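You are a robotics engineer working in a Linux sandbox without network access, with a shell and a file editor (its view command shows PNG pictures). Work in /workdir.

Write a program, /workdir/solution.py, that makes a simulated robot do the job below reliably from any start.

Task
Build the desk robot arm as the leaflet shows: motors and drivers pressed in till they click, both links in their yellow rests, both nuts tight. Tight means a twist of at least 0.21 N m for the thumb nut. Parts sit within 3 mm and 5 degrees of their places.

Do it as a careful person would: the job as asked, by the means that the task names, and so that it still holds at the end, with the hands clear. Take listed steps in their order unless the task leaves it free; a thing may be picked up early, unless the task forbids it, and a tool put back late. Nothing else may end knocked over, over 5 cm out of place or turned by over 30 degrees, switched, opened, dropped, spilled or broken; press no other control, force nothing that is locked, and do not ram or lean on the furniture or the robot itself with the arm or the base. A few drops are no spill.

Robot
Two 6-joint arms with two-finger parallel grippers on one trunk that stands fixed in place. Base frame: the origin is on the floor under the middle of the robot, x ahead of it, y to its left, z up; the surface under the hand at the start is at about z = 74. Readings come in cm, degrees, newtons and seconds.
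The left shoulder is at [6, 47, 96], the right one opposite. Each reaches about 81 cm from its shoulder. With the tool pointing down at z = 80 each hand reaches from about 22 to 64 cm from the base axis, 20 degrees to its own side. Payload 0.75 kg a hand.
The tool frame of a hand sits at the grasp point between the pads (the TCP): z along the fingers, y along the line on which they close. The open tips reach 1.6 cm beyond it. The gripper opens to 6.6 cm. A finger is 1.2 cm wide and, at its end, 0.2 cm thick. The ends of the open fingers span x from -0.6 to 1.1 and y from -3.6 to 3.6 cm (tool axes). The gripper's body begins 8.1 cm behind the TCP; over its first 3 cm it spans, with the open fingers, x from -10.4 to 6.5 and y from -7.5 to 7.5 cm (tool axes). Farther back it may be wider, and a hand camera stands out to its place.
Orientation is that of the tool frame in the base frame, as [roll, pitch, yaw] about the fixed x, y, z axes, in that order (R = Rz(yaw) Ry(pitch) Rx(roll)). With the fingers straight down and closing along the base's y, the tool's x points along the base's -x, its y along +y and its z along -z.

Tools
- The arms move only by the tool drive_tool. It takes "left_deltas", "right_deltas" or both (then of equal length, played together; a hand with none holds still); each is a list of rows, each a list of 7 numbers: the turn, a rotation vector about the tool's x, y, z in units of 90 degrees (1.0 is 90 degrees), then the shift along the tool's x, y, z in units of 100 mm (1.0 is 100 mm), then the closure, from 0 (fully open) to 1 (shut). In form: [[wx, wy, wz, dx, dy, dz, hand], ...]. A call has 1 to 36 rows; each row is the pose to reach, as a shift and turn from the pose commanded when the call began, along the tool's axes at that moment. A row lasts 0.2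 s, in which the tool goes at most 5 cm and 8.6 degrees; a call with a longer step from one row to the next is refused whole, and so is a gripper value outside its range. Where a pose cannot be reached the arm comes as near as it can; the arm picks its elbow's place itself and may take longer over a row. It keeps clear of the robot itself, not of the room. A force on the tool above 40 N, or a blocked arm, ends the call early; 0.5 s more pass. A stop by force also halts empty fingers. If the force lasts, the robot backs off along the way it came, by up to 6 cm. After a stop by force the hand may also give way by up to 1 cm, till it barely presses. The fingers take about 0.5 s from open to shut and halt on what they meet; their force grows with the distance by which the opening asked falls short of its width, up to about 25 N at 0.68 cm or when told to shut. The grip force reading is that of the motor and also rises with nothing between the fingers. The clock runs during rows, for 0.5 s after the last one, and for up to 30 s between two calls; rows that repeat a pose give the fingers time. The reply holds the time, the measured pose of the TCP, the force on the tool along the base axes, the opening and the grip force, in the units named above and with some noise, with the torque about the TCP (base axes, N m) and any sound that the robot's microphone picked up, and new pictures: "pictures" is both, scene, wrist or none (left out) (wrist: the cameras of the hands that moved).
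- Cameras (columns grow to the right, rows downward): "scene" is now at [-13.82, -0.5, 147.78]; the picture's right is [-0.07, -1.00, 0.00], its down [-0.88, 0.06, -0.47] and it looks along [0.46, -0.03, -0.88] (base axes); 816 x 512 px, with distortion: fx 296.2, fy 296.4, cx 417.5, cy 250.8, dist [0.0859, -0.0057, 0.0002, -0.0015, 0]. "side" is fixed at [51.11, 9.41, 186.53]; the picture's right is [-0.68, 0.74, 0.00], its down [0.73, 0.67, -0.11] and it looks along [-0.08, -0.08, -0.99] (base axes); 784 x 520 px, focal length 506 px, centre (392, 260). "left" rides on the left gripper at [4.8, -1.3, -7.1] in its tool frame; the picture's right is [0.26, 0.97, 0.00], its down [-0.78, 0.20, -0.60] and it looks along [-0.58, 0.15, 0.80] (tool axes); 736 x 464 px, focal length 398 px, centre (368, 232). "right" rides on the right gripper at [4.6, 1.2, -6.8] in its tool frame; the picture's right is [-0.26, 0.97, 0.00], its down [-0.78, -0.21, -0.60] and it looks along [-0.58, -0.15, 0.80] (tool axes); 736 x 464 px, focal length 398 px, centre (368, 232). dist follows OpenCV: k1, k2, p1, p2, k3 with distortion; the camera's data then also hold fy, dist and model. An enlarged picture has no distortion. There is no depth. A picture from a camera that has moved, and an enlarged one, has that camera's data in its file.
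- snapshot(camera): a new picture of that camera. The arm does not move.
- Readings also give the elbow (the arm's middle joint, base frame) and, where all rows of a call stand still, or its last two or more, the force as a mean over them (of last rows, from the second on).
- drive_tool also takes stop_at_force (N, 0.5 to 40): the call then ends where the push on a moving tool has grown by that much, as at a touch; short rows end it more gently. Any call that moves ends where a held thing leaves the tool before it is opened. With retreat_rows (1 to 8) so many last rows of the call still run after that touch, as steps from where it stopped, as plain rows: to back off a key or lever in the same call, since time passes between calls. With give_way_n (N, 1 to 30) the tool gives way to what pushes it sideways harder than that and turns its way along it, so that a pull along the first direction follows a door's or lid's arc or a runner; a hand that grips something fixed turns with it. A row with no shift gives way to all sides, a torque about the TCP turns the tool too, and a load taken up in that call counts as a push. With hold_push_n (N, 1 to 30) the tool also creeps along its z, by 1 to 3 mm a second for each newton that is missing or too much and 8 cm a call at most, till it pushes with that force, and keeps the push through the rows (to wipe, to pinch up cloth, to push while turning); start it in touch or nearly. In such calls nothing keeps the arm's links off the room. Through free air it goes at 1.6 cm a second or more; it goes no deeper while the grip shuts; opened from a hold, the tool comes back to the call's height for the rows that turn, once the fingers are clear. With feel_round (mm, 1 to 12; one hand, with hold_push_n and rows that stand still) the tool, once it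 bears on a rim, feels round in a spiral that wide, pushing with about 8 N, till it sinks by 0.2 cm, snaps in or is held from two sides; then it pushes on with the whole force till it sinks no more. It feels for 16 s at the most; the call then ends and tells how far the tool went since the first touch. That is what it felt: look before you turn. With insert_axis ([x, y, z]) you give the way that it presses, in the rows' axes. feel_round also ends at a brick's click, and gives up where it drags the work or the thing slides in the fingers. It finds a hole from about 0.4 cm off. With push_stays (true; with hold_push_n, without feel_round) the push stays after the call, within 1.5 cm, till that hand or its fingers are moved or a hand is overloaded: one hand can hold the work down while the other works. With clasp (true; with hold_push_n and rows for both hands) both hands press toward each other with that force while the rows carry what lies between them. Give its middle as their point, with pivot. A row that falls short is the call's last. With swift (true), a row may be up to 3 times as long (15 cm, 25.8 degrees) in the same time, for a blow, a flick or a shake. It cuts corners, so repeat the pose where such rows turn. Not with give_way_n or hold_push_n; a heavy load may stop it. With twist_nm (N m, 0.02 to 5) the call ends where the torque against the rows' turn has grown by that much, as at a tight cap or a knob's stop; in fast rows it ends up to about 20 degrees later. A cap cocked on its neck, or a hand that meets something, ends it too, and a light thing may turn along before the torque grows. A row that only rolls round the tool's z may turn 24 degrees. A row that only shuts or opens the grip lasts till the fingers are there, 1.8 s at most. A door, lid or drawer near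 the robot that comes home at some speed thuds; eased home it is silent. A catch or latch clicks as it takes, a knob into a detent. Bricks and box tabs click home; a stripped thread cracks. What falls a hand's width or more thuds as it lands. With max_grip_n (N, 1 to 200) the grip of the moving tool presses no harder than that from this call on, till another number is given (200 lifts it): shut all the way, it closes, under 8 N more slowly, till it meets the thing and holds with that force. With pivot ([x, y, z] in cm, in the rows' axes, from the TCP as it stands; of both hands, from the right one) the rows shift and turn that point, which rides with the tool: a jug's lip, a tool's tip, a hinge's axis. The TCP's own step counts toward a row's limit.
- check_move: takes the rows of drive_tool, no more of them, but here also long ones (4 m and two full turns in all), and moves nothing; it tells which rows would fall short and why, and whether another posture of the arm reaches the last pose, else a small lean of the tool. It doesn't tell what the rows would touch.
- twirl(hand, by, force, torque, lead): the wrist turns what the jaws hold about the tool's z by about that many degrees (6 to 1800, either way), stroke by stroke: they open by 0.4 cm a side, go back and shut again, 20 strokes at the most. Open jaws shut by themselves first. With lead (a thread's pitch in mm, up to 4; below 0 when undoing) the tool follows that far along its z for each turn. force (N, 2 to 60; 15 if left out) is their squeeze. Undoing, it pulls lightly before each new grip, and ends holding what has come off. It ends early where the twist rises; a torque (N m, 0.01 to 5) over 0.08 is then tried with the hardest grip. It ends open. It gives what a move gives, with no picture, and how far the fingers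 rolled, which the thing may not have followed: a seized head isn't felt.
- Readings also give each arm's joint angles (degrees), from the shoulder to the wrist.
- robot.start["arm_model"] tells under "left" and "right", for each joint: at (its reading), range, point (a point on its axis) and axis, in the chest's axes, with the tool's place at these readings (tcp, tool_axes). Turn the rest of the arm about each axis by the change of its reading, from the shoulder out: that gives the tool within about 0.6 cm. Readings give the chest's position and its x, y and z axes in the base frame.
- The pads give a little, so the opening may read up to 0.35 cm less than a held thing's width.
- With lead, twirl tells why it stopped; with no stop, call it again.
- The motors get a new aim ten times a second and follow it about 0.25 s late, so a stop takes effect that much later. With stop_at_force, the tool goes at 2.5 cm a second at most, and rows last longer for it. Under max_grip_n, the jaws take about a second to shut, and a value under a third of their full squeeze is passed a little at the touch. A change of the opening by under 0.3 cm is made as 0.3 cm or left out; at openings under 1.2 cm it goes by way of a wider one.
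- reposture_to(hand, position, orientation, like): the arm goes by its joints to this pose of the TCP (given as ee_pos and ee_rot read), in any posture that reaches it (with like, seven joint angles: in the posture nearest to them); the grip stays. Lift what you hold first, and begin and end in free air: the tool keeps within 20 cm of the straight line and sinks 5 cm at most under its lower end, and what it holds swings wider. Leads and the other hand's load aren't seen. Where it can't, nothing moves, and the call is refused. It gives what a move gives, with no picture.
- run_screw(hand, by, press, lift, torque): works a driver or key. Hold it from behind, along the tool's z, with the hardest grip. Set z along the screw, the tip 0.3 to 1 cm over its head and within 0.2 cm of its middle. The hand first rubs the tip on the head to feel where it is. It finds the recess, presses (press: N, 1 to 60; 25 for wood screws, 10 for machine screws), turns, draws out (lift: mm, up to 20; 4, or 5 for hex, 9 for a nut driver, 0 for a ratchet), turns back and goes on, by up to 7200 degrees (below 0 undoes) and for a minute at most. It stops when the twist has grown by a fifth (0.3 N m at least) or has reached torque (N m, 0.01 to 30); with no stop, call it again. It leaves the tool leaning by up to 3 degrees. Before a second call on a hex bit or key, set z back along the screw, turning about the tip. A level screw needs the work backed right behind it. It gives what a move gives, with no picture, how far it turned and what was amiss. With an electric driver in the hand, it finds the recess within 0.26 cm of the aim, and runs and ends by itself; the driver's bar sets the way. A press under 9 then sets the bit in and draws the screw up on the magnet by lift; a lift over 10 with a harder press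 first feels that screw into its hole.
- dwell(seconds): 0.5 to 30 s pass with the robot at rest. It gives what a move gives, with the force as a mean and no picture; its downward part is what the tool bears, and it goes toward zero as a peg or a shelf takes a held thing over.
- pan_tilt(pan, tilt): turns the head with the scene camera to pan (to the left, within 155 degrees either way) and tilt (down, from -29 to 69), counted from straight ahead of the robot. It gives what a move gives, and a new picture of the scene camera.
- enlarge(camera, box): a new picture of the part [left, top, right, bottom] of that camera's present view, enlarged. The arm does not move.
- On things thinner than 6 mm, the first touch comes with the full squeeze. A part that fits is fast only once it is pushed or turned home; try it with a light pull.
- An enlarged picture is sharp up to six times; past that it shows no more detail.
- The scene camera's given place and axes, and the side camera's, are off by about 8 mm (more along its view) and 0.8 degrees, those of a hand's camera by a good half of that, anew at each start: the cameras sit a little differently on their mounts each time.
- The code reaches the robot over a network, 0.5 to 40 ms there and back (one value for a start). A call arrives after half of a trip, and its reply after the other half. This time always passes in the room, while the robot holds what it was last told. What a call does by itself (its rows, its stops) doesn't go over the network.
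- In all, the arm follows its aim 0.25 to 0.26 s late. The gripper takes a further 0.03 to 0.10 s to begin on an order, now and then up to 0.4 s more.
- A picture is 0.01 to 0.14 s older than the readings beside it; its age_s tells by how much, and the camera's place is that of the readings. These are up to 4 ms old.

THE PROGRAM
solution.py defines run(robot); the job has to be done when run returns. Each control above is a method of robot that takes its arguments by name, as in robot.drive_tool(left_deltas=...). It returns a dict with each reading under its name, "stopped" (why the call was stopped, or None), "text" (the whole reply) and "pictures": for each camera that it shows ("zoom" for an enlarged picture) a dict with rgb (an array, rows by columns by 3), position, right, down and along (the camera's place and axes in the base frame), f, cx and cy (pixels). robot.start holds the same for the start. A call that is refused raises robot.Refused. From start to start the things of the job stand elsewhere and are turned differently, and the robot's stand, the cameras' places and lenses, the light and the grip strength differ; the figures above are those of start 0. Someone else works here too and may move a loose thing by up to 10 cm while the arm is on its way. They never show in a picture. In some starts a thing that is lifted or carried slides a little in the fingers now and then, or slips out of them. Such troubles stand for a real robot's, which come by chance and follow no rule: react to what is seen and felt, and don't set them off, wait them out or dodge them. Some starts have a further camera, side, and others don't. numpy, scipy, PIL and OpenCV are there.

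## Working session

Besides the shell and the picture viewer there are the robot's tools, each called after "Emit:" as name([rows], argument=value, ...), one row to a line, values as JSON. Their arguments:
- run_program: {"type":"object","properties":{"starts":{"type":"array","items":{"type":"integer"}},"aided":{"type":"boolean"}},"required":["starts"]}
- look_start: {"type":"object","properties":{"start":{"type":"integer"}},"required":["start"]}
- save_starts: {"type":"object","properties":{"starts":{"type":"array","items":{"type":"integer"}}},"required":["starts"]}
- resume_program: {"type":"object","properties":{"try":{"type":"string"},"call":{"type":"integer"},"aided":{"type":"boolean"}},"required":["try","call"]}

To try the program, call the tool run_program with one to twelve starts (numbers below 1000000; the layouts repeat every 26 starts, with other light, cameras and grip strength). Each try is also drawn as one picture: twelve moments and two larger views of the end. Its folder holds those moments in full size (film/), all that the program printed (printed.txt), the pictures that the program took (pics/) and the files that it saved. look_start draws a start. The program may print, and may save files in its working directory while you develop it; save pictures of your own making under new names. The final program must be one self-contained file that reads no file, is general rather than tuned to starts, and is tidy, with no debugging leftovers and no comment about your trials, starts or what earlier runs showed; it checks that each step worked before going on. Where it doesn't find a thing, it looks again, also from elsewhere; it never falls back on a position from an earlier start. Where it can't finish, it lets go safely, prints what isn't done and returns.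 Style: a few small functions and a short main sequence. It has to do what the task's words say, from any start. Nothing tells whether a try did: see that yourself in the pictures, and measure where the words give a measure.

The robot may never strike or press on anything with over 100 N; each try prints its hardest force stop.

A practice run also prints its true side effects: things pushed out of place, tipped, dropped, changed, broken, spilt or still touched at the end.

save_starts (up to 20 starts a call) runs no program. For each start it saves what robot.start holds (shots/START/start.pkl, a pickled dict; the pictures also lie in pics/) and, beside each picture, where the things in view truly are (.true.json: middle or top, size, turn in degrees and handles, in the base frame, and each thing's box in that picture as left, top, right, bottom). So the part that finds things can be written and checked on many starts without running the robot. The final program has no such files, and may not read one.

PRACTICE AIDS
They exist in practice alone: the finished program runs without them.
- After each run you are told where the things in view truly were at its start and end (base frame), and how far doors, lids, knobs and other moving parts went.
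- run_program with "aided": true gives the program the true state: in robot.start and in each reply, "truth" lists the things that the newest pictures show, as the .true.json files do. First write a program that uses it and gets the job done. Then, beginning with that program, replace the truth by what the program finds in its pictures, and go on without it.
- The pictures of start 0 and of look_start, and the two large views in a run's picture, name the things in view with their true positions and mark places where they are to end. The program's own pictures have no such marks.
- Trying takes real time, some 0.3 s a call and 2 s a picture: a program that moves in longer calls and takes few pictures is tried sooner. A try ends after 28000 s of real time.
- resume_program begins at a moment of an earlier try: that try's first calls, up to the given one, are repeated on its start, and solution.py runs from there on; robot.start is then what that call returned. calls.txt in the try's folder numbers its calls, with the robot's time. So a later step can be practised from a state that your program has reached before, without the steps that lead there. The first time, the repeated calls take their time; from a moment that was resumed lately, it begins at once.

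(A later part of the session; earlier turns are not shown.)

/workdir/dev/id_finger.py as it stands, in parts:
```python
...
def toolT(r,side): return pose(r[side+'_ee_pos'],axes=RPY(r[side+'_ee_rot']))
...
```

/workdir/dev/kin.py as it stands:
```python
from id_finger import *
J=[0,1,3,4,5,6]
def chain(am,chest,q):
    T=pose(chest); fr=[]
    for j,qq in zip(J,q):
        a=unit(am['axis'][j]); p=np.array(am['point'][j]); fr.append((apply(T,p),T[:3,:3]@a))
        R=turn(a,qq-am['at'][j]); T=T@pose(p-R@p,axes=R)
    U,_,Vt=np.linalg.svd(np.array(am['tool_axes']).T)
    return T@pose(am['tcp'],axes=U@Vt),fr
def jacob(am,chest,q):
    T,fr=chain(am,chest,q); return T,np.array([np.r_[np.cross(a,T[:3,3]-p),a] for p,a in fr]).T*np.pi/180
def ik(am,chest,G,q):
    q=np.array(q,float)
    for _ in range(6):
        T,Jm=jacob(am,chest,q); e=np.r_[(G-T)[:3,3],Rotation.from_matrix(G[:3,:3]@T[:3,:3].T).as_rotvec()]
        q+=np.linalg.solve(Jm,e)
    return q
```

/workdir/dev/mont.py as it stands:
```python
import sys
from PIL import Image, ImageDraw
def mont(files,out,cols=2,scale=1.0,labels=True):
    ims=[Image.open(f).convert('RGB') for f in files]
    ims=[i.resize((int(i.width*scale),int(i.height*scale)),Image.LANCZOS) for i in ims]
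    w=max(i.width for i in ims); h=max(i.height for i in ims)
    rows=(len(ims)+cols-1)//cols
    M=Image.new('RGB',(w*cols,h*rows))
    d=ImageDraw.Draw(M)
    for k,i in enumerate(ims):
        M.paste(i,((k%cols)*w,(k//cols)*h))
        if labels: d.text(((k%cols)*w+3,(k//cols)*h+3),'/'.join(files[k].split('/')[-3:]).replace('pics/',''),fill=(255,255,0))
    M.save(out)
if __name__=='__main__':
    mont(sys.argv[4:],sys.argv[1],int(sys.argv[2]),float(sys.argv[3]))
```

```bash
cd /workdir; cat dev/id_finger.py; cat dev/rm.py; cat dev/layouts.py; python3 dev/layouts.py | head -60
```

```text
from ident import *
def RPY(r): return Rotation.from_euler('xyz',r,degrees=True).as_matrix()
def toolT(r,side): return pose(r[side+'_ee_pos'],axes=RPY(r[side+'_ee_rot']))
F0=dict(xa=.75,xb=-.45,zt=1.6,yi=0.0,th=.2,xa2=2.0,xb2=-1.6,yi2=.35,th2=1.3)
Z2=-2.5
def finger(p,o):
    globals().update(p); s=Shape()
    for g in(1,-1):
        A=np.array([[xa,g*(o/2+yi),zt],[xb,g*(o/2+yi),zt],[xb,g*(o/2+yi+th),zt],[xa,g*(o/2+yi+th),zt]])
        B=np.array([[xa2,g*(o/2+yi2),Z2],[xb2,g*(o/2+yi2),Z2],[xb2,g*(o/2+yi2+th2),Z2],[xa2,g*(o/2+yi2+th2),Z2]])
        s.cur='tip'; s.line(A[0],A[1],8); s.cur='tipth'; s.line(A[0],A[3],2)
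        s.cur='in+'; s.line(A[0],B[0],12); s.cur='in-'; s.line(A[1],B[1],16); s.cur='out+'; s.line(A[3],B[3],16)
        s.solid(A,B)
    return s.done()
if __name__=='__main__':
    from scipy.optimize import least_squares
    log=pickle.load(open('/workdir/runs/010_start10/log.pkl','rb'))
    r=log[0]; pic=r['pictures']['left']; T=inv(camT(pic))@toolT(r,'left')
    print(inv(T).round(3), pic['f'])
    views=[]
    for s in range(26):
        st=pickle.load(open(f'/workdir/shots/{s}/start.pkl','rb'))
        for side in('left','right'):
            pic=st['pictures'][side]; T=inv(camT(pic))@toolT(st,side)
            if s<4: print(s,side,inv(T)[:3,3].round(2),inv(T)[:3,2].round(3),pic['f'],pic['rgb'].shape,st[side+'_opening'])
            views.append(dict(pic=pic,T=T,T0=T,sig=(1,1,1,.008,.008,.008),side=side))
    sh=finger(F0,6.6); sol=[planes(v) for v in sh.S]
    for v in views:
        T,sc=coarse(v['pic'],sh,v['T'],sol,40,4,3); v['T'],q,n=refine(v['pic'],sh,T,sol,(20,15,10,8,6),v['sig']); v['pic'].pop('F4')
    tile([overlay(v['pic'],sh,v['T'],2,False,4)[::-1,::-1][200:800] for v in views[:2]],1)
    pickle.dump(views,open('/tmp/fv.pkl','wb'))
FP=dict(xa=.76,xb=-.24,zt=1.62,yi=0.0,th=.165,xa2=1.59,xb2=-1.73,yi2=.415,th2=1.57)
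def fmask(pic,T,o,grow=4):
    m=np.zeros(pic['rgb'].shape[:2],np.uint8)
    def sec(g,z,x0,x1,y0,y1): return [[x,g*(o/2+y),z] for x in(x0,x1) for y in(y0,y1)]
    for g in(1,-1):
        a=sec(g,1.62,-.24,.76,0,.17); b=sec(g,-2.5,-1.73,1.59,.41,1.99); c=sec(g,-3.4,-2.1,2.6,.5,2.45); d=sec(g,-6,-3,2.9,.7,2.7)
        for P in(a+b,b+c+d):
            Q=apply(T,P); Q[:,2]=np.maximum(Q[:,2],.3)
            cv2.fillConvexPoly(m,cv2.convexHull(prj(pic,Q).round().astype(np.int32)),1)
    return cv2.dilate(m,np.ones((2*grow+1,)*2,np.uint8))>0
def calib(pic,T0,o):
    sh=finger(FP,o); sh.E=sh.E[sh.tag!='in+']; sol=[planes(v) for v in sh.S]; best=None
    p2=dict(pic,rgb=np.clip(pic['rgb'],40,110)); p2.pop('mask',None); p2.pop('g',None)
    for d in np.arange(-2.1,2.2,.3):
        T=T0.copy(); T[:3,3]+=unit(T[:3,3])*d
        T,sc=coarse(p2,sh,T,sol,90,3,3)
        if best is None or sc>best[0]: best=(sc,T)
    sig=(.5,.5,.5,.004,.004,.004)
    T,q,n=refine(p2,sh,best[1],sol,(8,6,4),sig,T0)
    p2=dict(pic); p2.pop('mask',None)
    return refine(p2,sh,T,sol,(3,2,2),sig,T0)
import sys,glob,os
from PIL import Image
sys.path.insert(0,'dev')
from mont import mont
# rm.py run cols scale pattern...  (wrist pictures are turned upright)
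run=glob.glob(f'runs/{sys.argv[1]}*')[0]
fs=[]
for p in sys.argv[4:]: fs+=sorted(glob.glob(f'{run}/pics/{p}.png'))
os.makedirs('/tmp/r',exist_ok=True)
o=[]
for f in fs:
    im=Image.open(f)
    if im.size[0]==736: im=im.rotate(180)
    o.append('/tmp/r/'+f.split('/')[-1]); im.save(o[-1])
mont(o,'/tmp/m.png',int(sys.argv[2]),float(sys.argv[3]))
print(len(o))
import json,glob,pickle,numpy as np
import sys
for s in range(26):
    th={}
    for f in glob.glob(f'shots/{s}/pics/*.true.json'):
        for t in json.load(open(f))['things']:
            th[(t['name'],tuple(t['centre']))]=t
    st=pickle.load(open(f'shots/{s}/start.pkl','rb'))
    b=[t for t in th.values() if t['name']=='arm base'][0]
    print(s,len(th),'side' in st['pictures'],'base',b['centre'],b['yaw'],b['size'],'chest',st['chest position'],'tableZ',b['foot_top_z'][0], st['head pan, tilt'])
    out=[]
    for (n,c),t in sorted(th.items()):
        if n=='arm base': continue
        dl=np.hypot(c[0]-6,c[1]-47); dr=np.hypot(c[0]-6,c[1]+47)
        out.append(f"{''.join(w[:3] for w in n.split())}({c[0]:.0f},{c[1]:.0f}{'L' if dl<59 else ''}{'R' if dr<59 else ''}{'!%.0f'%min(dl,dr) if min(dl,dr)>=59 else ''})")
    print('   ',' '.join(out))
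0 16 True base [50.3, 0.5, 78.7] -94.0 [30.0, 14.0, 9.4] chest [-0.01, 0.0, 95.99] tableZ 74.0 [-4.2, 62.2]
    balbea(53,43L) balbea(57,-22R) forlin(34,-33R) guibus(39,-15R) largea(34,30L) largea(44,-28R) lifrod(60,-34R) motdri(30,2LR) shomot(51,-24R) smagea(32,-6LR) smagea(37,9L) succup(33,15L) talmot(53,19L) thunut(66,39!61) upparmlin(68,28!65)
1 16 True base [57.1, 1.3, 78.7] 102.0 [30.0, 14.0, 9.4] chest [0.01, -0.02, 96.01] tableZ 74.0 [-13.2, 59.4]
    balbea(32,11L) balbea(75,-44!69) forlin(46,-43R) guibus(45,-25R) largea(37,23L) largea(64,-35!59) lifrod(56,-38R) motdri(50,29L) shomot(56,-26R) smagea(35,0LR) smagea(51,22L) succup(44,-6R) talmot(67,42!61) thunut(40,13L) upparmlin(66,33!62)
2 16 True base [48.0, 3.5, 78.7] -97.0 [30.0, 14.0, 9.4] chest [0.01, -0.01, 96.0] tableZ 74.0 [10.4, 46.5]
    balbea(50,-22R) balbea(53,42L) forlin(72,-44!66) guibus(54,26L) largea(29,34L) largea(38,-34R) lifrod(65,-27!62) motdri(46,51L) shomot(44,-26R) smagea(34,-12R) smagea(64,34!60) succup(29,23L) talmot(62,-6!70) thunut(33,14L) upparmlin(51,35L)
3 16 True base [52.8, 2.5, 78.7] -84.0 [30.0, 14.0, 9.4] chest [0.0, 0.01, 96.0] tableZ 74.0 [9.1, 46.3]
    balbea(39,-13R) balbea(66,26!63) forlin(63,-28!60) guibus(44,23L) largea(36,26L) largea(38,-46R) lifrod(48,-31R) motdri(65,4!73) shomot(41,-3R) smagea(48,-17R) smagea(50,35L) succup(31,-13R) talmot(46,41L) thunut(51,28L) upparmlin(36,43L)
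4 16 True base [51.9, -1.1, 78.7] 85.0 [30.0, 14.0, 9.4] chest [-0.01, 0.02, 96.0] tableZ 74.0 [6.7, 53.7]
    balbea(28,19L) balbea(33,-11R) forlin(35,-42R) guibus(29,-25R) largea(49,34L) largea(50,-53R) lifrod(57,-34R) motdri(43,41L) shomot(37,-23R) smagea(36,-5R) smagea(36,10L) succup(35,3LR) talmot(50,19L) thunut(30,36L) upparmlin(60,43L)
5 16 True base [52.3, 1.7, 78.7] -77.0 [30.0, 14.0, 9.4] chest [-0.01, 0.0, 96.01] tableZ 74.0 [-3.4, 61.3]
    balbea(28,-11R) balbea(42,42L) forlin(69,-26!66) guibus(35,9L) largea(40,30L) largea(41,-42R) lifrod(58,-37R) motdri(31,0LR) shomot(66,-34!61) smagea(46,-25R) smagea(52,52L) succup(30,16L) talmot(48,39L) thunut(28,41L) upparmlin(56,38L)
6 16 True base [44.1, -3.8, 78.7] -92.0 [30.0, 14.0, 9.4] chest [-0.03, -0.0, 95.99] tableZ 74.0 [-0.7, 50.5]
    balbea(30,4LR) balbea(31,34L) forlin(64,-38R) guibus(32,-20R) largea(32,21L) largea(38,-38R) lifrod(52,-41R) motdri(58,6!66) shomot(42,-27R) smagea(44,20L) smagea(59,-19!60) succup(31,10L) talmot(49,34L) thunut(42,31L) upparmlin(63,32!59)
7 16 True base [49.1, 3.7, 78.7] -91.0 [30.0, 14.0, 9.4] chest [0.0, -0.0, 96.0] tableZ 74.0 [-0.2, 49.8]
    balbea(46,-28R) balbea(50,26L) forlin(56,-26R) guibus(28,-6LR) largea(38,41L) largea(40,-40R) lifrod(64,-40R) motdri(30,14L) shomot(35,-33R) smagea(32,-19R) smagea(33,-2LR) succup(35,21L) talmot(36,12L) thunut(44,48L) upparmlin(62,37L)
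8 16 True base [49.6, 14.9, 78.7] -87.0 [30.0, 14.0, 9.4] chest [-0.0, -0.01, 96.01] tableZ 74.0 [-3.7, 54.1]
    balbea(47,-39R) balbea(62,52L) forlin(51,-19R) guibus(35,-23R) largea(35,26L) largea(36,-16R) lifrod(56,-29R) motdri(43,35L) shomot(64,-25!62) smagea(53,-9!60) smagea(69,44!63) succup(38,5L) talmot(59,38L) thunut(42,46L) upparmlin(52,54L)
9 16 True base [55.4, 14.5, 78.7] -94.0 [30.0, 14.0, 9.4] chest [0.0, -0.0, 96.0] tableZ 74.0 [3.4, 51.5]
    balbea(32,-11R) balbea(53,34L) forlin(41,-7R) guibus(47,35L) largea(43,-31R) largea(62,45L) lifrod(58,-23R) motdri(33,18L) shomot(53,-14R) smagea(32,30L) smagea(58,-42R) succup(35,11L) talmot(47,43L) thunut(40,60L) upparmlin(59,53L)
10 16 True base [43.5, -2.0, 78.7] -90.0 [30.0, 14.0, 9.4] chest [-0.01, -0.0, 96.01] tableZ 74.0 [3.7, 58.0]
    balbea(55,-5!65) balbea(57,-12!61) forlin(44,-25R) guibus(31,-5LR) largea(29,38L) largea(31,-37R) lifrod(41,-41R) motdri(28,3LR) shomot(41,-52R) smagea(23,-8LR) smagea(60,-39R) succup(31,29L) talmot(58,22L) thunut(46,37L) upparmlin(44,28L)
11 16 True base [48.5, -7.0, 78.7] -90.0 [30.0, 14.0, 9.4] chest [0.01, 0.01, 96.0] tableZ 74.0 [3.8, 57.4]
    balbea(36,-49R) balbea(57,12!62) forlin(48,-37R) guibus(28,-14R) largea(32,-41R) largea(44,22L) lifrod(63,-38R) motdri(27,13L) shomot(69,-41!63) smagea(34,36L) smagea(47,-26R) succup(37,-28R) talmot(35,19L) thunut(52,19L) upparmlin(60,26L)
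12 16 True base [54.9, -3.8, 78.7] 96.0 [30.0, 14.0, 9.4] chest [-0.04, 0.01, 96.03] tableZ 74.0 [2.1, 49.3]
    balbea(40,-8R) balbea(42,13L) forlin(65,-32!61) guibus(47,17L) largea(46,-31R) largea(58,30L) lifrod(52,-50R) motdri(34,-14R) shomot(73,-43!67) smagea(33,7L) smagea(43,-1R) succup(34,-0LR) talmot(53,20L) thunut(71,37!65) upparmlin(52,42L)
13 16 True base [55.4, -2.0, 78.7] -110.0 [30.0, 14.0, 9.4] chest [-0.02, -0.0, 96.0] tableZ 74.0 [2.8, 42.7]
    balbea(39,-16R) balbea(44,32L) forlin(56,-32R) guibus(33,24L) largea(46,-31R) largea(49,23L) lifrod(69,-38!63) motdri(40,-4R) shomot(68,-30!64) smagea(34,-10R) smagea(71,31!67) succup(42,18L) talmot(32,9L) thunut(56,39L) upparmlin(57,27L)
14 16 True base [48.5, 3.0, 78.7] -90.0 [30.0, 14.0, 9.4] chest [-0.01, 0.01, 96.0] tableZ 74.0 [-3.7, 42.0]
    balbea(33,4LR) balbea(61,1!72) forlin(49,-29R) guibus(53,-17R) largea(38,-20R) largea(61,11!66) lifrod(60,-30R) motdri(36,29L) shomot(42,-43R) smagea(30,-2LR) smagea(64,34!59) succup(36,13L) talmot(28,36L) thunut(56,25L) upparmlin(44,42L)
15 16 True base [47.2, 14.1, 78.7] -90.0 [30.0, 14.0, 9.4] chest [-0.01, -0.01, 96.01] tableZ 74.0 [14.2, 55.7]
    balbea(33,-1LR) balbea(48,39L) forlin(62,-20!62) guibus(34,6L) largea(31,22L) largea(37,-22R) lifrod(50,-24R) motdri(41,40L) shomot(33,12L) smagea(38,34L) smagea(40,-12R) succup(59,5!67) talmot(60,24L) thunut(57,38L) upparmlin(45,54L)
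16 16 True base [51.5, 0.6, 78.7] -91.0 [30.0, 14.0, 9.4] chest [0.01, 0.01, 96.01] tableZ 74.0 [-9.3, 59.2]
    balbea(45,21L) balbea(68,-34!63) forlin(43,-44R) guibus(66,-9!71) largea(36,-12R) largea(41,37L) lifrod(56,-32R) motdri(50,21L) shomot(39,-32R) smagea(32,15L) smagea(49,-27R) succup(48,-32R) talmot(37,9L) thunut(66,45!61) upparmlin(74,31!69)
17 16 True base [47.5, -9.7, 78.7] -92.0 [30.0, 14.0, 9.4] chest [0.01, 0.01, 96.0] tableZ 74.0 [-4.1, 47.6]
    balbea(60,10!65) balbea(60,-6!68) forlin(29,-40R) guibus(56,-43R) largea(38,31L) largea(47,-61R) lifrod(58,-37R) motdri(27,-17R) shomot(60,-22!59) smagea(36,-22R) smagea(43,-28R) succup(27,10L) talmot(45,23L) thunut(39,14L) upparmlin(54,16L)
18 16 True base [49.4, 4.8, 78.7] -94.0 [30.0, 14.0, 9.4] chest [-0.0, 0.01, 95.99] tableZ 74.0 [-1.5, 59.5]
    balbea(28,-19R) balbea(41,42L) forlin(35,-6R) guibus(54,26L) largea(46,-25R) largea(50,38L) lifrod(49,-38R) motdri(60,29L) shomot(72,-20!71) smagea(32,26L) smagea(38,8L) succup(37,20L) talmot(46,31L) thunut(34,38L) upparmlin(48,51L)
19 16 True base [48.1, -8.0, 78.7] -95.0 [30.0, 14.0, 9.4] chest [-0.02, 0.0, 96.0] tableZ 74.0 [8.8, 62.2]
    balbea(39,19L) balbea(62,-39R) forlin(48,-36R) guibus(61,-29R) largea(28,-17R) largea(37,26L) lifrod(62,-46R) motdri(30,-5LR) shomot(28,-25R) smagea(33,-10R) smagea(61,2!71) succup(38,11L) talmot(34,4LR) thunut(32,10L) upparmlin(58,33L)
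20 16 True base [54.6, 2.9, 78.7] 89.0 [30.0, 14.0, 9.4] chest [0.0, -0.01, 96.01] tableZ 74.0 [-4.8, 52.1]
    balbea(32,-33R) balbea(46,50L) forlin(49,-26R) guibus(28,-28R) largea(37,34L) largea(74,-36!69) lifrod(49,-40R) motdri(29,15L) shomot(43,2L) smagea(31,-13R) smagea(51,46L) succup(47,25L) talmot(39,12L) thunut(44,41L) upparmlin(56,34L)
21 16 True base [48.5, -2.0, 78.7] -90.0 [30.0, 14.0, 9.4] chest [0.01, 0.01, 96.01] tableZ 74.0 [-7.1, 64.3]
    balbea(41,-46R) balbea(42,34L) forlin(53,-28R) guibus(60,-18!61) largea(29,18L) largea(34,-11R) lifrod(60,-46R) motdri(61,1!72) shomot(39,-32R) smagea(34,-30R) smagea(43,24L) succup(27,-5LR) talmot(35,7L) thunut(58,17!60) upparmlin(56,36L)
22 16 True base [59.2, -15.2, 78.7] 85.0 [30.0, 14.0, 9.4] chest [0.01, 0.01, 95.99] tableZ 74.0 [-0.3, 53.1]
    balbea(34,-9R) balbea(65,12!69) forlin(48,-51R) guibus(50,-38R) largea(33,-39R) largea(56,33L) lifrod(71,-49!65) motdri(35,34L) shomot(57,-36R) smagea(39,7L) smagea(41,-40R) succup(34,-16R) talmot(47,39L) thunut(64,21!63) upparmlin(37,23L)
23 16 True base [50.0, -2.6, 78.7] 80.0 [30.0, 14.0, 9.4] chest [-0.0, 0.01, 96.0] tableZ 74.0 [12.3, 50.4]
    balbea(35,-20R) balbea(56,22L) forlin(43,-28R) guibus(30,5LR) largea(29,-35R) largea(31,29L) lifrod(44,-38R) motdri(45,22L) shomot(29,-14R) smagea(31,-4LR) smagea(36,4L) succup(30,-27R) talmot(31,16L) thunut(57,30L) upparmlin(46,37L)
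24 16 True base [54.7, 2.9, 78.7] -79.0 [30.0, 14.0, 9.4] chest [-0.02, 0.02, 95.99] tableZ 74.0 [7.1, 40.0]
    balbea(41,-4R) balbea(51,41L) forlin(76,-26!73) guibus(50,25L) largea(34,34L) largea(39,-32R) lifrod(60,-32R) motdri(34,-12R) shomot(66,-40!61) smagea(47,35L) smagea(49,-23R) succup(38,7L) talmot(60,26L) thunut(35,22L) upparmlin(64,42L)
25 16 True base [46.8, -2.2, 78.7] -88.0 [30.0, 14.0, 9.4] chest [0.01, 0.01, 95.98] tableZ 74.0 [-3.9, 58.3]
    balbea(59,6!67) balbea(62,-41R) forlin(51,-23R) guibus(33,-17R) largea(31,5LR) largea(32,-27R) lifrod(49,-44R) motdri(65,19!65) shomot(60,-8!67) smagea(33,33L) smagea(61,-17!63) succup(28,-6LR) talmot(52,26L) thunut(37,22L) upparmlin(53,36L)
```

View /workdir/start0/pics/000_scene.png

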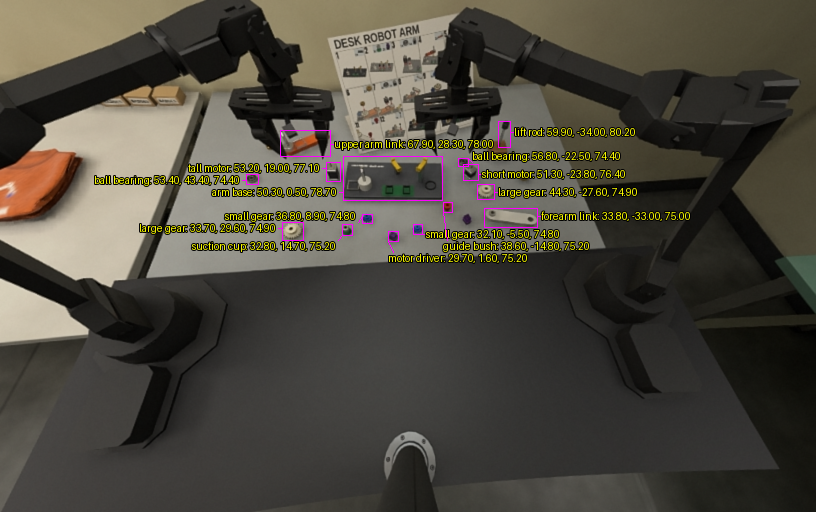

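View /workdir/start0/pics/000_side.png

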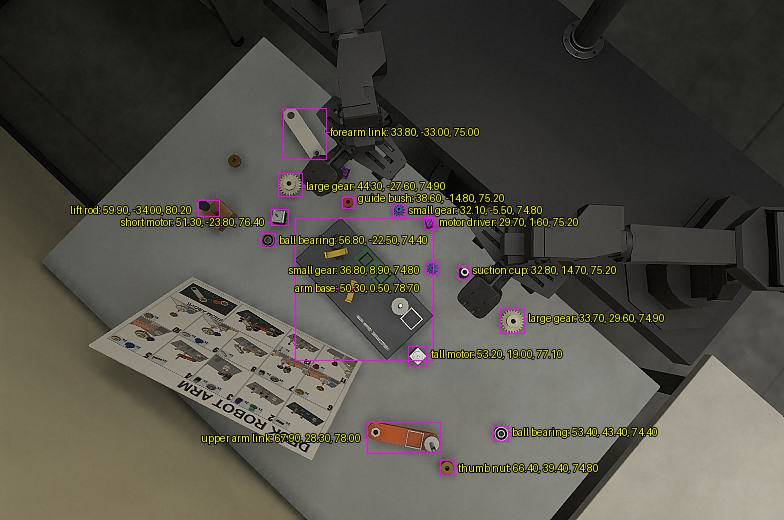

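```bash
cd /workdir; cat > /tmp/fr.py <<'E'
import sys; sys.path.insert(0,'/workdir/dev')
from kin import *
import matplotlib
E
python3 /tmp/fr.py 2>&1 | tail -1
cat > /tmp/fr.py <<'E'
import sys; sys.path.insert(0,'/workdir/dev')
from kin import *
np.set_printoptions(precision=2,suppress=True,linewidth=200)
chest=[0,0,96]
for run in (4,30,9,35):
    L=pickle.load(open(f'/workdir/runs/011_start{run}/log.pkl','rb')); am=L[0]; L=L[1:]
    for s in('left','right'):
      for P in (0,1):
        M=L[45*P:45*P+45]
        qc=np.array([m[1][s] for m in M]); q=np.array([ik(am[s],m[0]['chest position'],toolT(m[0],s),np.array(m[0][s+'_joint angles'])[J]) for m in M])
        q=np.array([np.array(m[0][s+'_joint angles'])[J] for m in M])
        e=(qc-q)[1:]; dq=np.diff(q,axis=0)
        up=[np.median(e[dq[:,j]>0.25,j]) for j in range(6)]; dn=[np.median(e[dq[:,j]<-0.25,j]) for j in range(6)]
        su=[np.std(e[dq[:,j]>0.25,j]) for j in range(6)]; sd=[np.std(e[dq[:,j]<-0.25,j]) for j in range(6)]
        print(run,s[0],P,'up',np.array(up),'dn',np.array(dn),'sd',np.array(su),np.array(sd))
E
python3 /tmp/fr.py
```

```text
ModuleNotFoundError: No module named 'matplotlib'
4 l 0 up [ 0.16  0.39  0.59  0.14 -0.05  0.19] dn [-0.14 -1.92  0.03 -0.15 -0.38 -0.11] sd [0.08 0.07 0.17 0.11 0.19 0.14] [0.07 0.08 0.16 0.1  0.19 0.17]
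4 l 1 up [0.15 0.55 0.41 0.07 0.13 0.16] dn [-0.11 -1.26 -0.29 -0.3  -0.27  0.09] sd [0.08 0.1  0.09 0.18 0.21 0.23] [0.07 0.1  0.12 0.18 0.16 0.2 ]
4 r 0 up [ 0.23  0.56  0.45 -0.38  0.14  0.41] dn [-0.03 -1.71 -0.44 -0.59 -0.34  0.04] sd [0.07 0.16 0.21 0.13 0.2  0.17] [0.09 0.04 0.25 0.13 0.23 0.16]
4 r 1 up [ 0.19  0.8   0.31 -0.71  0.44  0.53] dn [-0.12 -1.2  -0.52 -0.86 -0.16  0.41] sd [0.12 0.05 0.12 0.13 0.23 0.19] [0.08 0.08 0.16 0.13 0.17 0.16]
30 l 0 up [ 0.19  0.45  0.37 -0.29  0.02  0.33] dn [-0.08 -1.77 -0.29 -0.56 -0.35  0.01] sd [0.07 0.09 0.12 0.09 0.19 0.15] [0.07 0.14 0.18 0.16 0.19 0.13]
30 l 1 up [ 0.1   0.83  0.21 -0.63  0.31  0.68] dn [-0.12 -1.12 -0.44 -0.83 -0.22  0.35] sd [0.06 0.04 0.12 0.19 0.14 0.22] [0.07 0.05 0.14 0.16 0.19 0.21]
30 r 0 up [ 0.2   0.5   0.48 -0.32  0.23  0.24] dn [-0.08 -2.   -0.28 -0.57 -0.31  0.03] sd [0.09 0.15 0.18 0.11 0.21 0.15] [0.05 0.12 0.15 0.15 0.17 0.11]
30 r 1 up [ 0.14  0.69  0.35 -0.61  0.37  0.53] dn [-0.15 -1.3  -0.49 -0.95 -0.16  0.24] sd [0.09 0.07 0.11 0.15 0.19 0.24] [0.12 0.04 0.16 0.15 0.19 0.17]
9 l 0 up [0.16 0.49 0.41 0.39 0.08 0.09] dn [-0.18 -1.87 -0.19  0.18 -0.28 -0.16] sd [0.07 0.1  0.19 0.14 0.17 0.16] [0.08 0.11 0.16 0.08 0.19 0.16]
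9 l 1 up [0.17 0.77 0.35 0.41 0.17 0.07] dn [-0.11 -1.06 -0.3   0.07 -0.21 -0.08] sd [0.09 0.05 0.24 0.17 0.19 0.2 ] [0.07 0.13 0.16 0.13 0.21 0.13]
9 r 0 up [ 0.23  0.71  0.37 -0.33  0.22  0.22] dn [-0.08 -1.48 -0.45 -0.54 -0.2  -0.05] sd [0.1  0.12 0.2  0.14 0.18 0.21] [0.06 0.05 0.24 0.16 0.19 0.18]
9 r 1 up [ 0.12  0.79  0.24 -0.66  0.5   0.42] dn [-0.17 -0.81 -0.48 -0.89  0.1   0.37] sd [0.09 0.16 0.11 0.14 0.18 0.18] [0.09 0.09 0.11 0.14 0.16 0.21]
35 l 0 up [ 0.13  0.24  0.38  0.26 -0.2   0.06] dn [-0.15 -1.9  -0.09  0.08 -0.32 -0.14] sd [0.08 0.26 0.27 0.07 0.24 0.25] [0.08 0.02 0.33 0.14 0.25 0.17]
35 l 1 up [0.14 0.77 0.41 0.14 0.15 0.24] dn [-0.12 -1.12 -0.38 -0.22 -0.28  0.08] sd [0.15 0.13 0.18 0.15 0.18 0.22] [0.12 0.13 0.16 0.19 0.2  0.23]
35 r 0 up [ 0.22  0.81  0.17 -0.3   0.18  0.32] dn [-0.09 -1.44 -0.48 -0.5  -0.11  0.01] sd [0.09 0.12 0.27 0.13 0.28 0.13] [0.08 0.14 0.34 0.12 0.21 0.12]
35 r 1 up [ 0.13  1.02  0.04 -0.57  0.49  0.51] dn [-0.14 -0.68 -0.74 -0.78  0.21  0.3 ] sd [0.08 0.19 0.14 0.17 0.27 0.21] [0.15 0.03 0.28 0.13 0.19 0.19]
```

```bash
cd /workdir; ls runs/007_start0/pics | grep png | tr '\n' ' '; echo; ls runs/008_start0/pics | grep png | tr '\n' ' '; echo; python3 - <<'E'
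import pickle
L=pickle.load(open('runs/008_start0/log.pkl','rb'))
print(type(L),len(L))
for r in L[:40]:
    print(type(r), (list(r.keys())[:3], {k:v for k,v in r.items() if k in('cmd','name','tag')}, list(r.get('pictures',{}).keys())) if isinstance(r,dict) else [type(x) if not isinstance(x,(str,int,float)) else x for x in r])
E
head -30 runs/008_start0/calls.txt | cut -c1-150; ls runs/008_start0 runs/007_start0
```

```text
000_left.png 000_right.png 000_scene.png 000_side.png 002_left.png 002_scene.png 003_zoom.png 004_left.png 005_zoom.png 006_zoom.png 007_zoom.png 008_left.png 009_zoom.png 010_left.png 011_zoom.png 012_zoom.png 016_right.png 016_scene.png 017_left.png 018_right.png 018_scene.png 019_left.png 
000_left.png 000_right.png 000_scene.png 000_side.png 002_left.png 003_zoom.png 004_left.png 006_zoom.png 007_left.png 008_zoom.png 009_left.png 010_zoom.png 011_left.png 013_zoom.png 014_left.png 015_zoom.png 016_left.png 017_zoom.png 019_left.png 020_zoom.png 022_right.png 024_zoom.png 025_right.png 026_zoom.png 027_right.png 028_zoom.png 029_right.png 031_zoom.png 032_right.png 033_zoom.png 034_right.png 035_zoom.png 036_right.png 038_zoom.png 039_right.png 040_zoom.png 041_right.png 042_zoom.png 043_right.png 045_zoom.png 
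<class 'list'> 18
<class 'tuple'> [<class 'list'>, <class 'dict'>]
<class 'tuple'> [<class 'list'>, <class 'dict'>]
<class 'tuple'> [<class 'list'>, <class 'dict'>]
<class 'tuple'> [<class 'list'>, <class 'dict'>]
<class 'tuple'> [<class 'list'>, <class 'dict'>]
<class 'tuple'> [<class 'list'>, <class 'dict'>]
<class 'tuple'> [<class 'list'>, <class 'dict'>]
<class 'tuple'> [<class 'list'>, <class 'dict'>]
<class 'tuple'> [<class 'list'>, <class 'dict'>]
<class 'tuple'> [<class 'list'>, <class 'dict'>]
<class 'tuple'> [<class 'list'>, <class 'dict'>]
<class 'tuple'> [<class 'list'>, <class 'dict'>]
<class 'tuple'> [<class 'list'>, <class 'dict'>]
<class 'tuple'> [<class 'list'>, <class 'dict'>]
<class 'tuple'> [<class 'list'>, <class 'dict'>]
<class 'tuple'> [<class 'list'>, <class 'dict'>]
<class 'tuple'> [<class 'list'>, <class 'dict'>]
<class 'tuple'> [<class 'list'>, <class 'dict'>]
1 1.8 s drive_tool
2 3.9 s drive_tool
3 4.0 s enlarge
4 5.5 s drive_tool
5 5.6 s enlarge
6 7.5 s drive_tool
7 7.6 s enlarge
8 9.5 s drive_tool
9 9.6 s enlarge
10 11.5 s drive_tool
11 11.6 s enlarge
12 13.6 s drive_tool
13 13.6 s enlarge
14 16.5 s drive_tool
15 16.6 s enlarge
16 18.5 s drive_tool
17 18.6 s enlarge
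18 20.5 s drive_tool
19 23.5 s drive_tool
20 23.5 s enlarge
21 25.5 s drive_tool
22 25.5 s enlarge
23 27.7 s drive_tool
24 27.7 s enlarge
25 29.8 s drive_tool
26 29.8 s enlarge
27 31.8 s drive_tool
28 31.9 s enlarge
29 33.5 s drive_tool
30 33.6 s enlarge
runs/007_start0:
calls.txt
film
film.png
pics
printed.txt
solution.py

runs/008_start0:
calls.txt
film
film.png
log.pkl
pics
printed.txt
solution.py
```

```bash
cd /workdir; cat > /tmp/fr.py <<'E'
import sys; sys.path.insert(0,'/workdir/dev')
from kin import *
np.set_printoptions(precision=2,suppress=True,linewidth=200)
L=pickle.load(open(f'/workdir/runs/011_start30/log.pkl','rb')); am=L[0]; L=L[1:]
s='left'; M=L[:45]
qc=np.array([m[1][s] for m in M]); q=np.array([ik(am[s],[0,0,96],toolT(m[0],s),np.array(m[0][s+'_joint angles'])[J]) for m in M])
q2=np.array([np.array(m[0][s+'_joint angles'])[J] for m in M]); print((q-q2).std(0),(q-q2).mean(0))
for i in range(1,45):
    print(M[i][2],M[i][3],' | '.join(f'{qc[i,j]-qc[i-1,j]:5.2f} {q[i,j]-q[i-1,j]:5.2f} {qc[i,j]-q[i,j]:5.2f}' for j in range(6)))
print(M[5][0]['text'])
E
python3 /tmp/fr.py
```

```text
[0.03 0.04 0.06 0.04 0.06 0.05] [ 0.02 -0.01  0.03  0.   -0.02  0.  ]
4 0  1.79  1.72  0.09 |  0.53 -0.00  0.55 |  0.97  0.48  0.20 |  0.20 -0.07 -0.16 | -0.20 -0.26  0.12 |  0.26  0.04  0.13
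4 2 -0.99 -0.88 -0.02 |  0.51  0.61  0.45 | -1.67 -1.11 -0.36 | -1.41 -0.89 -0.68 | -0.42 -0.08 -0.22 | -2.05 -1.86 -0.06
4 0 -0.58 -0.55 -0.06 |  2.00  1.82  0.64 |  0.28 -0.15  0.06 | -0.95 -0.95 -0.69 | -0.67 -0.87 -0.02 |  0.17 -0.09  0.19
4 0 -0.49 -0.36 -0.19 | -0.34  0.12  0.18 |  0.78  0.39  0.45 |  0.32 -0.01 -0.36 | -1.73 -1.18 -0.57 |  1.99  1.67  0.51
2 2  1.30  0.90  0.21 | -1.37  0.00 -1.19 | -0.65  0.01 -0.21 |  1.26  1.21 -0.31 |  0.45 -0.07 -0.05 |  2.05  2.35  0.21
2 2 -1.89 -1.58 -0.10 | -0.29 -0.05 -1.43 |  0.84  0.06  0.57 |  0.39  0.52 -0.43 |  0.98  1.01 -0.09 | -0.19 -0.22  0.24
2 0  0.23  0.02  0.10 | -0.60 -0.28 -1.76 | -0.93  0.06 -0.42 | -0.56 -0.39 -0.60 |  1.75  1.41  0.25 |  1.09  0.92  0.40
4 2 -1.64 -1.53 -0.01 |  0.29 -0.06 -1.42 |  0.53 -0.06  0.17 | -0.39 -0.17 -0.82 |  0.25  0.35  0.15 | -0.54 -0.29  0.16
4 0  0.29  0.13  0.15 | -0.75 -0.09 -2.07 | -0.48 -0.21 -0.11 | -0.28 -0.41 -0.69 | -0.18  0.38 -0.40 | -0.24 -0.07 -0.01
4 0  0.24  0.24  0.16 |  0.34 -0.26 -1.47 | -1.37 -1.28 -0.19 |  0.51  0.04 -0.22 | -0.32 -0.40 -0.32 | -0.46 -0.27 -0.20
2 2  1.46  1.43  0.18 | -0.17 -0.02 -1.62 |  0.61 -0.07  0.48 | -0.30 -0.05 -0.47 | -0.49 -0.22 -0.59 | -0.27 -0.35 -0.12
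4 0  0.42  0.41  0.18 |  0.43 -0.12 -1.07 |  1.06  1.31  0.23 |  0.76  0.50 -0.21 | -1.76 -2.20 -0.15 |  1.77  1.29  0.37
2 0 -0.53 -0.22 -0.13 |  1.47 -0.00  0.40 |  1.18  1.14  0.28 |  0.89  0.96 -0.29 |  1.46  0.92  0.39 | -0.88 -0.27 -0.24
2 2 -0.79 -0.74 -0.18 | -0.21  0.03  0.16 |  0.25  0.25  0.27 | -1.22 -0.92 -0.59 |  1.03  1.53 -0.11 | -0.51 -0.50 -0.25
4 0  2.01  1.58  0.25 | -1.45  0.07 -1.36 | -0.60 -0.17 -0.15 | -0.41 -0.57 -0.43 |  2.13  2.01  0.01 | -1.08 -1.41  0.08
2 2 -1.09 -0.71 -0.13 | -0.79 -0.42 -1.73 | -0.95 -0.57 -0.53 |  0.20  0.10 -0.34 | -0.63 -0.37 -0.25 | -2.18 -1.81 -0.29
2 2  0.19 -0.04  0.11 |  0.25 -0.07 -1.41 |  1.39  0.56  0.30 | -0.41 -0.22 -0.53 | -0.30 -0.47 -0.08 |  0.16 -0.19  0.06
2 0  2.19  2.06  0.23 | -0.17 -0.02 -1.56 | -0.47  0.06 -0.23 |  1.00  0.81 -0.34 | -1.07 -1.05 -0.10 |  0.32  0.18  0.20
4 0 -1.79 -1.45 -0.10 |  0.45 -0.07 -1.04 |  0.60  0.09  0.28 |  0.53  0.44 -0.24 | -0.37 -0.18 -0.29 |  1.61  1.34  0.47
2 0  0.96  0.64  0.22 |  2.04  0.23  0.77 | -0.19  0.06  0.03 | -0.48 -0.26 -0.47 | -0.92 -1.26  0.05 | -0.32  0.10  0.05
4 2  0.40  0.51  0.11 | -1.44  0.09 -0.76 |  0.96  0.56  0.43 |  0.61  0.33 -0.19 | -0.23  0.21 -0.39 | -0.94 -0.98  0.09
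4 2 -0.22 -0.06 -0.06 | -0.27 -0.09 -0.95 | -0.15  0.17  0.11 | -1.87 -1.56 -0.49 |  0.24 -0.16  0.01 |  1.41  1.16  0.34
4 2 -1.19 -1.13 -0.11 | -1.53 -0.55 -1.92 | -0.53 -0.22 -0.20 |  1.33  1.19 -0.35 |  0.20  0.39 -0.18 | -0.98 -0.85  0.20
2 2  0.25  0.01  0.13 |  0.50 -0.17 -1.25 |  1.49  0.86  0.43 |  0.88  0.81 -0.29 |  0.76  0.40  0.18 |  0.20  0.30  0.11
4 2  1.52  1.49  0.16 |  1.70 -0.00  0.44 | -0.44  0.04 -0.04 | -1.72 -1.47 -0.54 | -0.34 -0.12 -0.05 |  0.74  0.66  0.19
4 0 -0.89 -0.63 -0.10 | -0.23  0.05  0.16 | -1.83 -1.65 -0.23 | -1.45 -1.38 -0.62 |  0.22  0.27 -0.10 | -0.69 -0.58  0.08
4 0 -0.99 -1.10  0.01 | -2.12 -0.13 -1.83 |  0.21 -0.14  0.12 |  0.44  0.30 -0.47 | -1.49 -1.19 -0.40 |  0.19 -0.05  0.31
4 0  0.79  0.58  0.21 |  0.33 -0.02 -1.48 |  0.16 -0.08  0.36 |  0.19  0.08 -0.36 | -1.58 -1.32 -0.66 | -0.20  0.19 -0.07
4 0  0.21  0.27  0.15 |  0.30 -0.07 -1.11 |  1.80  1.76  0.40 |  1.58  1.39 -0.16 |  0.51 -0.27  0.11 | -0.66 -0.73  0.00
4 2 -0.34 -0.13 -0.05 |  0.19 -0.04 -0.88 | -0.28  0.06  0.05 |  0.63  0.84 -0.37 |  0.28  0.66 -0.27 |  0.83  0.53  0.30
2 2 -0.21 -0.21 -0.05 | -0.51  0.00 -1.39 | -0.21 -0.04 -0.12 | -0.30 -0.29 -0.37 |  0.56  0.17  0.12 |  1.58  1.58  0.30
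4 2 -0.94 -0.99  0.00 |  0.23 -0.05 -1.11 |  0.52  0.05  0.35 | -1.31 -0.77 -0.91 |  0.21  0.44 -0.11 | -0.65 -0.48  0.13
2 0  1.94  1.70  0.25 |  1.66  0.03  0.53 | -1.19 -0.39 -0.45 |  0.16 -0.26 -0.49 |  0.15  0.09 -0.05 | -0.24 -0.23  0.12
2 0 -0.48 -0.01 -0.22 | -0.80 -0.04 -0.24 |  0.67 -0.04  0.26 |  0.17 -0.02 -0.30 |  1.49  1.29  0.14 | -0.84 -0.72  0.00
4 0 -0.31 -0.38 -0.15 |  1.23  0.33  0.66 | -0.23 -0.01  0.04 |  0.57  0.47 -0.21 | -0.49 -0.29 -0.06 |  2.12  1.80  0.32
4 2  0.31  0.08  0.08 | -1.80  0.03 -1.17 | -0.71 -0.70  0.03 | -0.31 -0.11 -0.41 |  0.68  1.00 -0.39 |  0.66  1.01 -0.03
4 0 -0.49 -0.26 -0.16 |  0.53 -0.02 -0.61 | -1.70 -1.55 -0.11 |  0.50  0.30 -0.20 | -1.55 -1.55 -0.39 | -0.28 -0.23 -0.07
2 2 -1.09 -1.11 -0.13 | -0.55  0.01 -1.17 |  0.62  0.18  0.33 |  0.85  0.80 -0.15 |  0.53  0.07  0.07 | -0.25 -0.32  0.00
2 2  1.64  1.42  0.09 |  0.40 -0.01 -0.77 | -0.53 -0.12 -0.08 | -0.26 -0.14 -0.27 | -2.12 -1.67 -0.38 | -0.34 -0.28 -0.06
4 0  1.35  1.18  0.25 |  0.48 -0.10 -0.19 |  0.39  0.17  0.15 |  0.26  0.29 -0.30 |  1.29  0.80  0.11 | -0.58 -0.48 -0.16
2 2 -1.14 -0.71 -0.19 |  1.60  0.98  0.44 |  0.59  0.27  0.47 | -0.15 -0.01 -0.45 |  1.78  2.12 -0.23 | -0.73 -0.66 -0.23
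4 2 -1.20 -1.13 -0.26 | -2.20  0.02 -1.78 | -0.15  0.13  0.18 | -0.53 -0.77 -0.21 | -1.11 -0.93 -0.40 |  0.28  0.15 -0.10
4 2  0.31 -0.06  0.11 | -0.57 -0.72 -1.63 |  1.02  1.12  0.09 | -0.20  0.05 -0.46 |  0.47 -0.09  0.17 | -0.36 -0.47  0.01
2 0 -0.22 -0.04 -0.07 |  0.30 -0.03 -1.30 | -1.18 -0.74 -0.35 |  0.85  0.55 -0.16 |  0.68  0.76  0.08 |  1.55  1.33  0.22
t: 11.8
left_ee_pos: [45.54, 13.99, 88.78]
left_ee_rot: [-179.9, 1.0, 150.6]
left_wrist_force: [-2.2, 0.1, -2.7]
left_mean force: [0.19, 0.65, -1.89]
left_moment: [-0.02, -0.05, -0.05]
left_opening: 6.61
left_grip_force: 0.1
left_joint angles: [39.9, 35.6, 0.0, 70.2, -0.1, 73.2, 10.5]
left_elbow: [23.11, 32.69, 116.91]
right_ee_pos: [46.52, -15.15, 90.48]
right_ee_rot: [179.5, 1.8, -149.1]
right_wrist_force: [0.7, 0.6, 1.6]
right_mean force: [1.17, 0.63, 1.16]
right_moment: [-0.09, 0.2, -0.05]
right_opening: 6.61
right_grip_force: 0.0
right_joint angles: [38.1, 34.1, 0.0, 69.5, 0.3, 74.7, 7.1]
right_elbow: [23.12, -33.6, 117.48]
left joints allow a turn about the tool's z of: [180.0, -160.0]
right joints allow a turn about the tool's z of: [160.0, -180.0]
chest position: [0.0, 0.0, 95.99]
chest axes: [[1.0, 0.0, 0.0], [0.0, 1.0, 0.0], [0.0, 0.0, 1.0]]
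head pan, tilt: [-5.5, 48.5]
```

```bash
cd /workdir; cat > /tmp/fr.py <<'E'
import sys; sys.path.insert(0,'/workdir/dev')
from kin import *
np.set_printoptions(precision=2,suppress=True,linewidth=200)
R={}
for run in (4,30,9,35):
  L=pickle.load(open(f'/workdir/runs/011_start{run}/log.pkl','rb')); am=L[0]; L=L[1:]
  for s in('left','right'):
    M=L[:45]
    qc=np.array([m[1][s] for m in M]); q=np.array([np.array(m[0][s+'_joint angles'])[J] for m in M])
    res=np.zeros((44,6)); W=[]
    for j in range(6):
        def f(p):
            return np.clip(q[:-1,j],qc[1:,j]-p[0]-p[1],qc[1:,j]-p[0]+p[1])-q[1:,j]
        o=least_squares(f,[np.mean(qc[:,j]-q[:,j]),.2 if j!=1 else 1]); res[:,j]=o.fun; W.append(o.x[1])
    R[run,s]=res; print(run,s,'w',np.array(W),'sd',res.std(0),'autocorr',np.array([np.corrcoef(res[1:,j],res[:-1,j])[0,1] for j in range(6)]))
    if run==4: print(np.corrcoef(res.T))
    n=np.array([m[2] for m in M[1:]]); h=np.array([m[3] for m in M[1:]])
    print('   ',res[n==2].std(0),res[n==4].std(0),res[h==0].std(0),res[h==2].std(0))
for s in('left','right'):
  for a,b in((4,30),(9,35),(4,9)):
    print(s,a,b,np.array([np.corrcoef(R[a,s][:,j],R[b,s][:,j])[0,1] for j in range(6)]))
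E
python3 /tmp/fr.py
```

```text
4 left w [0.16 1.18 0.34 0.13 0.17 0.13] sd [0.07 0.06 0.17 0.1  0.18 0.13] autocorr [-0.04 -0.26  0.13 -0.2   0.11 -0.29]
[[ 1.   -0.3  -0.18 -0.43  0.1   0.38]
 [-0.3   1.   -0.2   0.05  0.15 -0.01]
 [-0.18 -0.2   1.   -0.07 -0.54 -0.1 ]
 [-0.43  0.05 -0.07  1.    0.01 -0.45]
 [ 0.1   0.15 -0.54  0.01  1.    0.09]
 [ 0.38 -0.01 -0.1  -0.45  0.09  1.  ]]
    [0.05 0.06 0.19 0.08 0.16 0.13] [0.07 0.06 0.16 0.11 0.19 0.14] [0.07 0.07 0.22 0.1  0.23 0.12] [0.06 0.05 0.1  0.1  0.11 0.15]
4 right w [0.16 1.2  0.44 0.11 0.32 0.2 ] sd [0.07 0.08 0.17 0.12 0.2  0.15] autocorr [-0.08 -0.35  0.06  0.06  0.16  0.08]
[[ 1.    0.11 -0.1  -0.66  0.25  0.28]
 [ 0.11  1.   -0.33 -0.11  0.21  0.01]
 [-0.1  -0.33  1.    0.25 -0.36 -0.24]
 [-0.66 -0.11  0.25  1.   -0.23 -0.38]
 [ 0.25  0.21 -0.36 -0.23  1.    0.12]
 [ 0.28  0.01 -0.24 -0.38  0.12  1.  ]]
    [0.08 0.07 0.17 0.11 0.22 0.13] [0.05 0.08 0.16 0.12 0.19 0.17] [0.07 0.07 0.15 0.13 0.21 0.15] [0.07 0.08 0.18 0.11 0.19 0.15]
30 left w [0.14 1.21 0.32 0.15 0.14 0.15] sd [0.06 0.09 0.13 0.13 0.17 0.13] autocorr [-0.05 -0.16  0.03 -0.11 -0.21  0.01]
    [0.05 0.08 0.14 0.09 0.15 0.11] [0.07 0.1  0.12 0.15 0.17 0.14] [0.07 0.09 0.11 0.11 0.17 0.13] [0.05 0.1  0.15 0.14 0.16 0.14]
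30 right w [0.16 1.21 0.39 0.13 0.3  0.13] sd [0.07 0.08 0.14 0.12 0.17 0.13] autocorr [ 0.04 -0.05 -0.15 -0.04 -0.1  -0.  ]
    [0.07 0.09 0.14 0.13 0.18 0.14] [0.07 0.06 0.13 0.11 0.17 0.12] [0.08 0.07 0.14 0.13 0.18 0.14] [0.05 0.08 0.14 0.09 0.17 0.12]
9 left w [0.16 1.21 0.32 0.11 0.17 0.13] sd [0.07 0.07 0.15 0.11 0.17 0.15] autocorr [ 0.04 -0.34  0.05  0.13  0.02  0.05]
    [0.04 0.07 0.16 0.12 0.14 0.16] [0.08 0.07 0.14 0.11 0.18 0.15] [0.06 0.06 0.13 0.11 0.15 0.14] [0.06 0.09 0.16 0.11 0.18 0.17]
9 right w [0.17 1.09 0.39 0.13 0.19 0.13] sd [0.07 0.06 0.16 0.12 0.19 0.17] autocorr [-0.21 -0.12  0.03 -0.05 -0.04  0.29]
    [0.06 0.08 0.18 0.14 0.2  0.19] [0.08 0.05 0.14 0.11 0.18 0.14] [0.08 0.05 0.16 0.11 0.17 0.14] [0.06 0.07 0.15 0.13 0.2  0.19]
35 left w [0.15 1.17 0.37 0.11 0.12 0.14] sd [0.08 0.12 0.25 0.1  0.22 0.18] autocorr [ 0.12 -0.07 -0.1  -0.06  0.08 -0.02]
    [0.08 0.07 0.24 0.09 0.2  0.17] [0.08 0.14 0.25 0.1  0.23 0.18] [0.08 0.13 0.2  0.11 0.2  0.18] [0.07 0.1  0.28 0.08 0.24 0.18]
35 right w [0.17 1.13 0.4  0.12 0.23 0.16] sd [0.08 0.08 0.22 0.12 0.22 0.12] autocorr [ 0.17 -0.16  0.18 -0.06  0.08  0.06]
    [0.09 0.08 0.24 0.09 0.23 0.12] [0.08 0.08 0.2  0.13 0.21 0.12] [0.08 0.07 0.15 0.09 0.16 0.11] [0.08 0.09 0.26 0.13 0.27 0.13]
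left 4 30 [-0.25  0.43  0.07 -0.05  0.35 -0.14]
left 9 35 [ 0.01 -0.06  0.24 -0.24  0.09  0.21]
left 4 9 [0.21 0.21 0.15 0.01 0.29 0.3 ]
right 4 30 [ 0.23  0.43  0.05  0.31  0.26 -0.08]
right 9 35 [ 0.24 -0.04  0.29  0.27  0.21  0.23]
right 4 9 [0.27 0.37 0.42 0.2  0.34 0.2 ]
```

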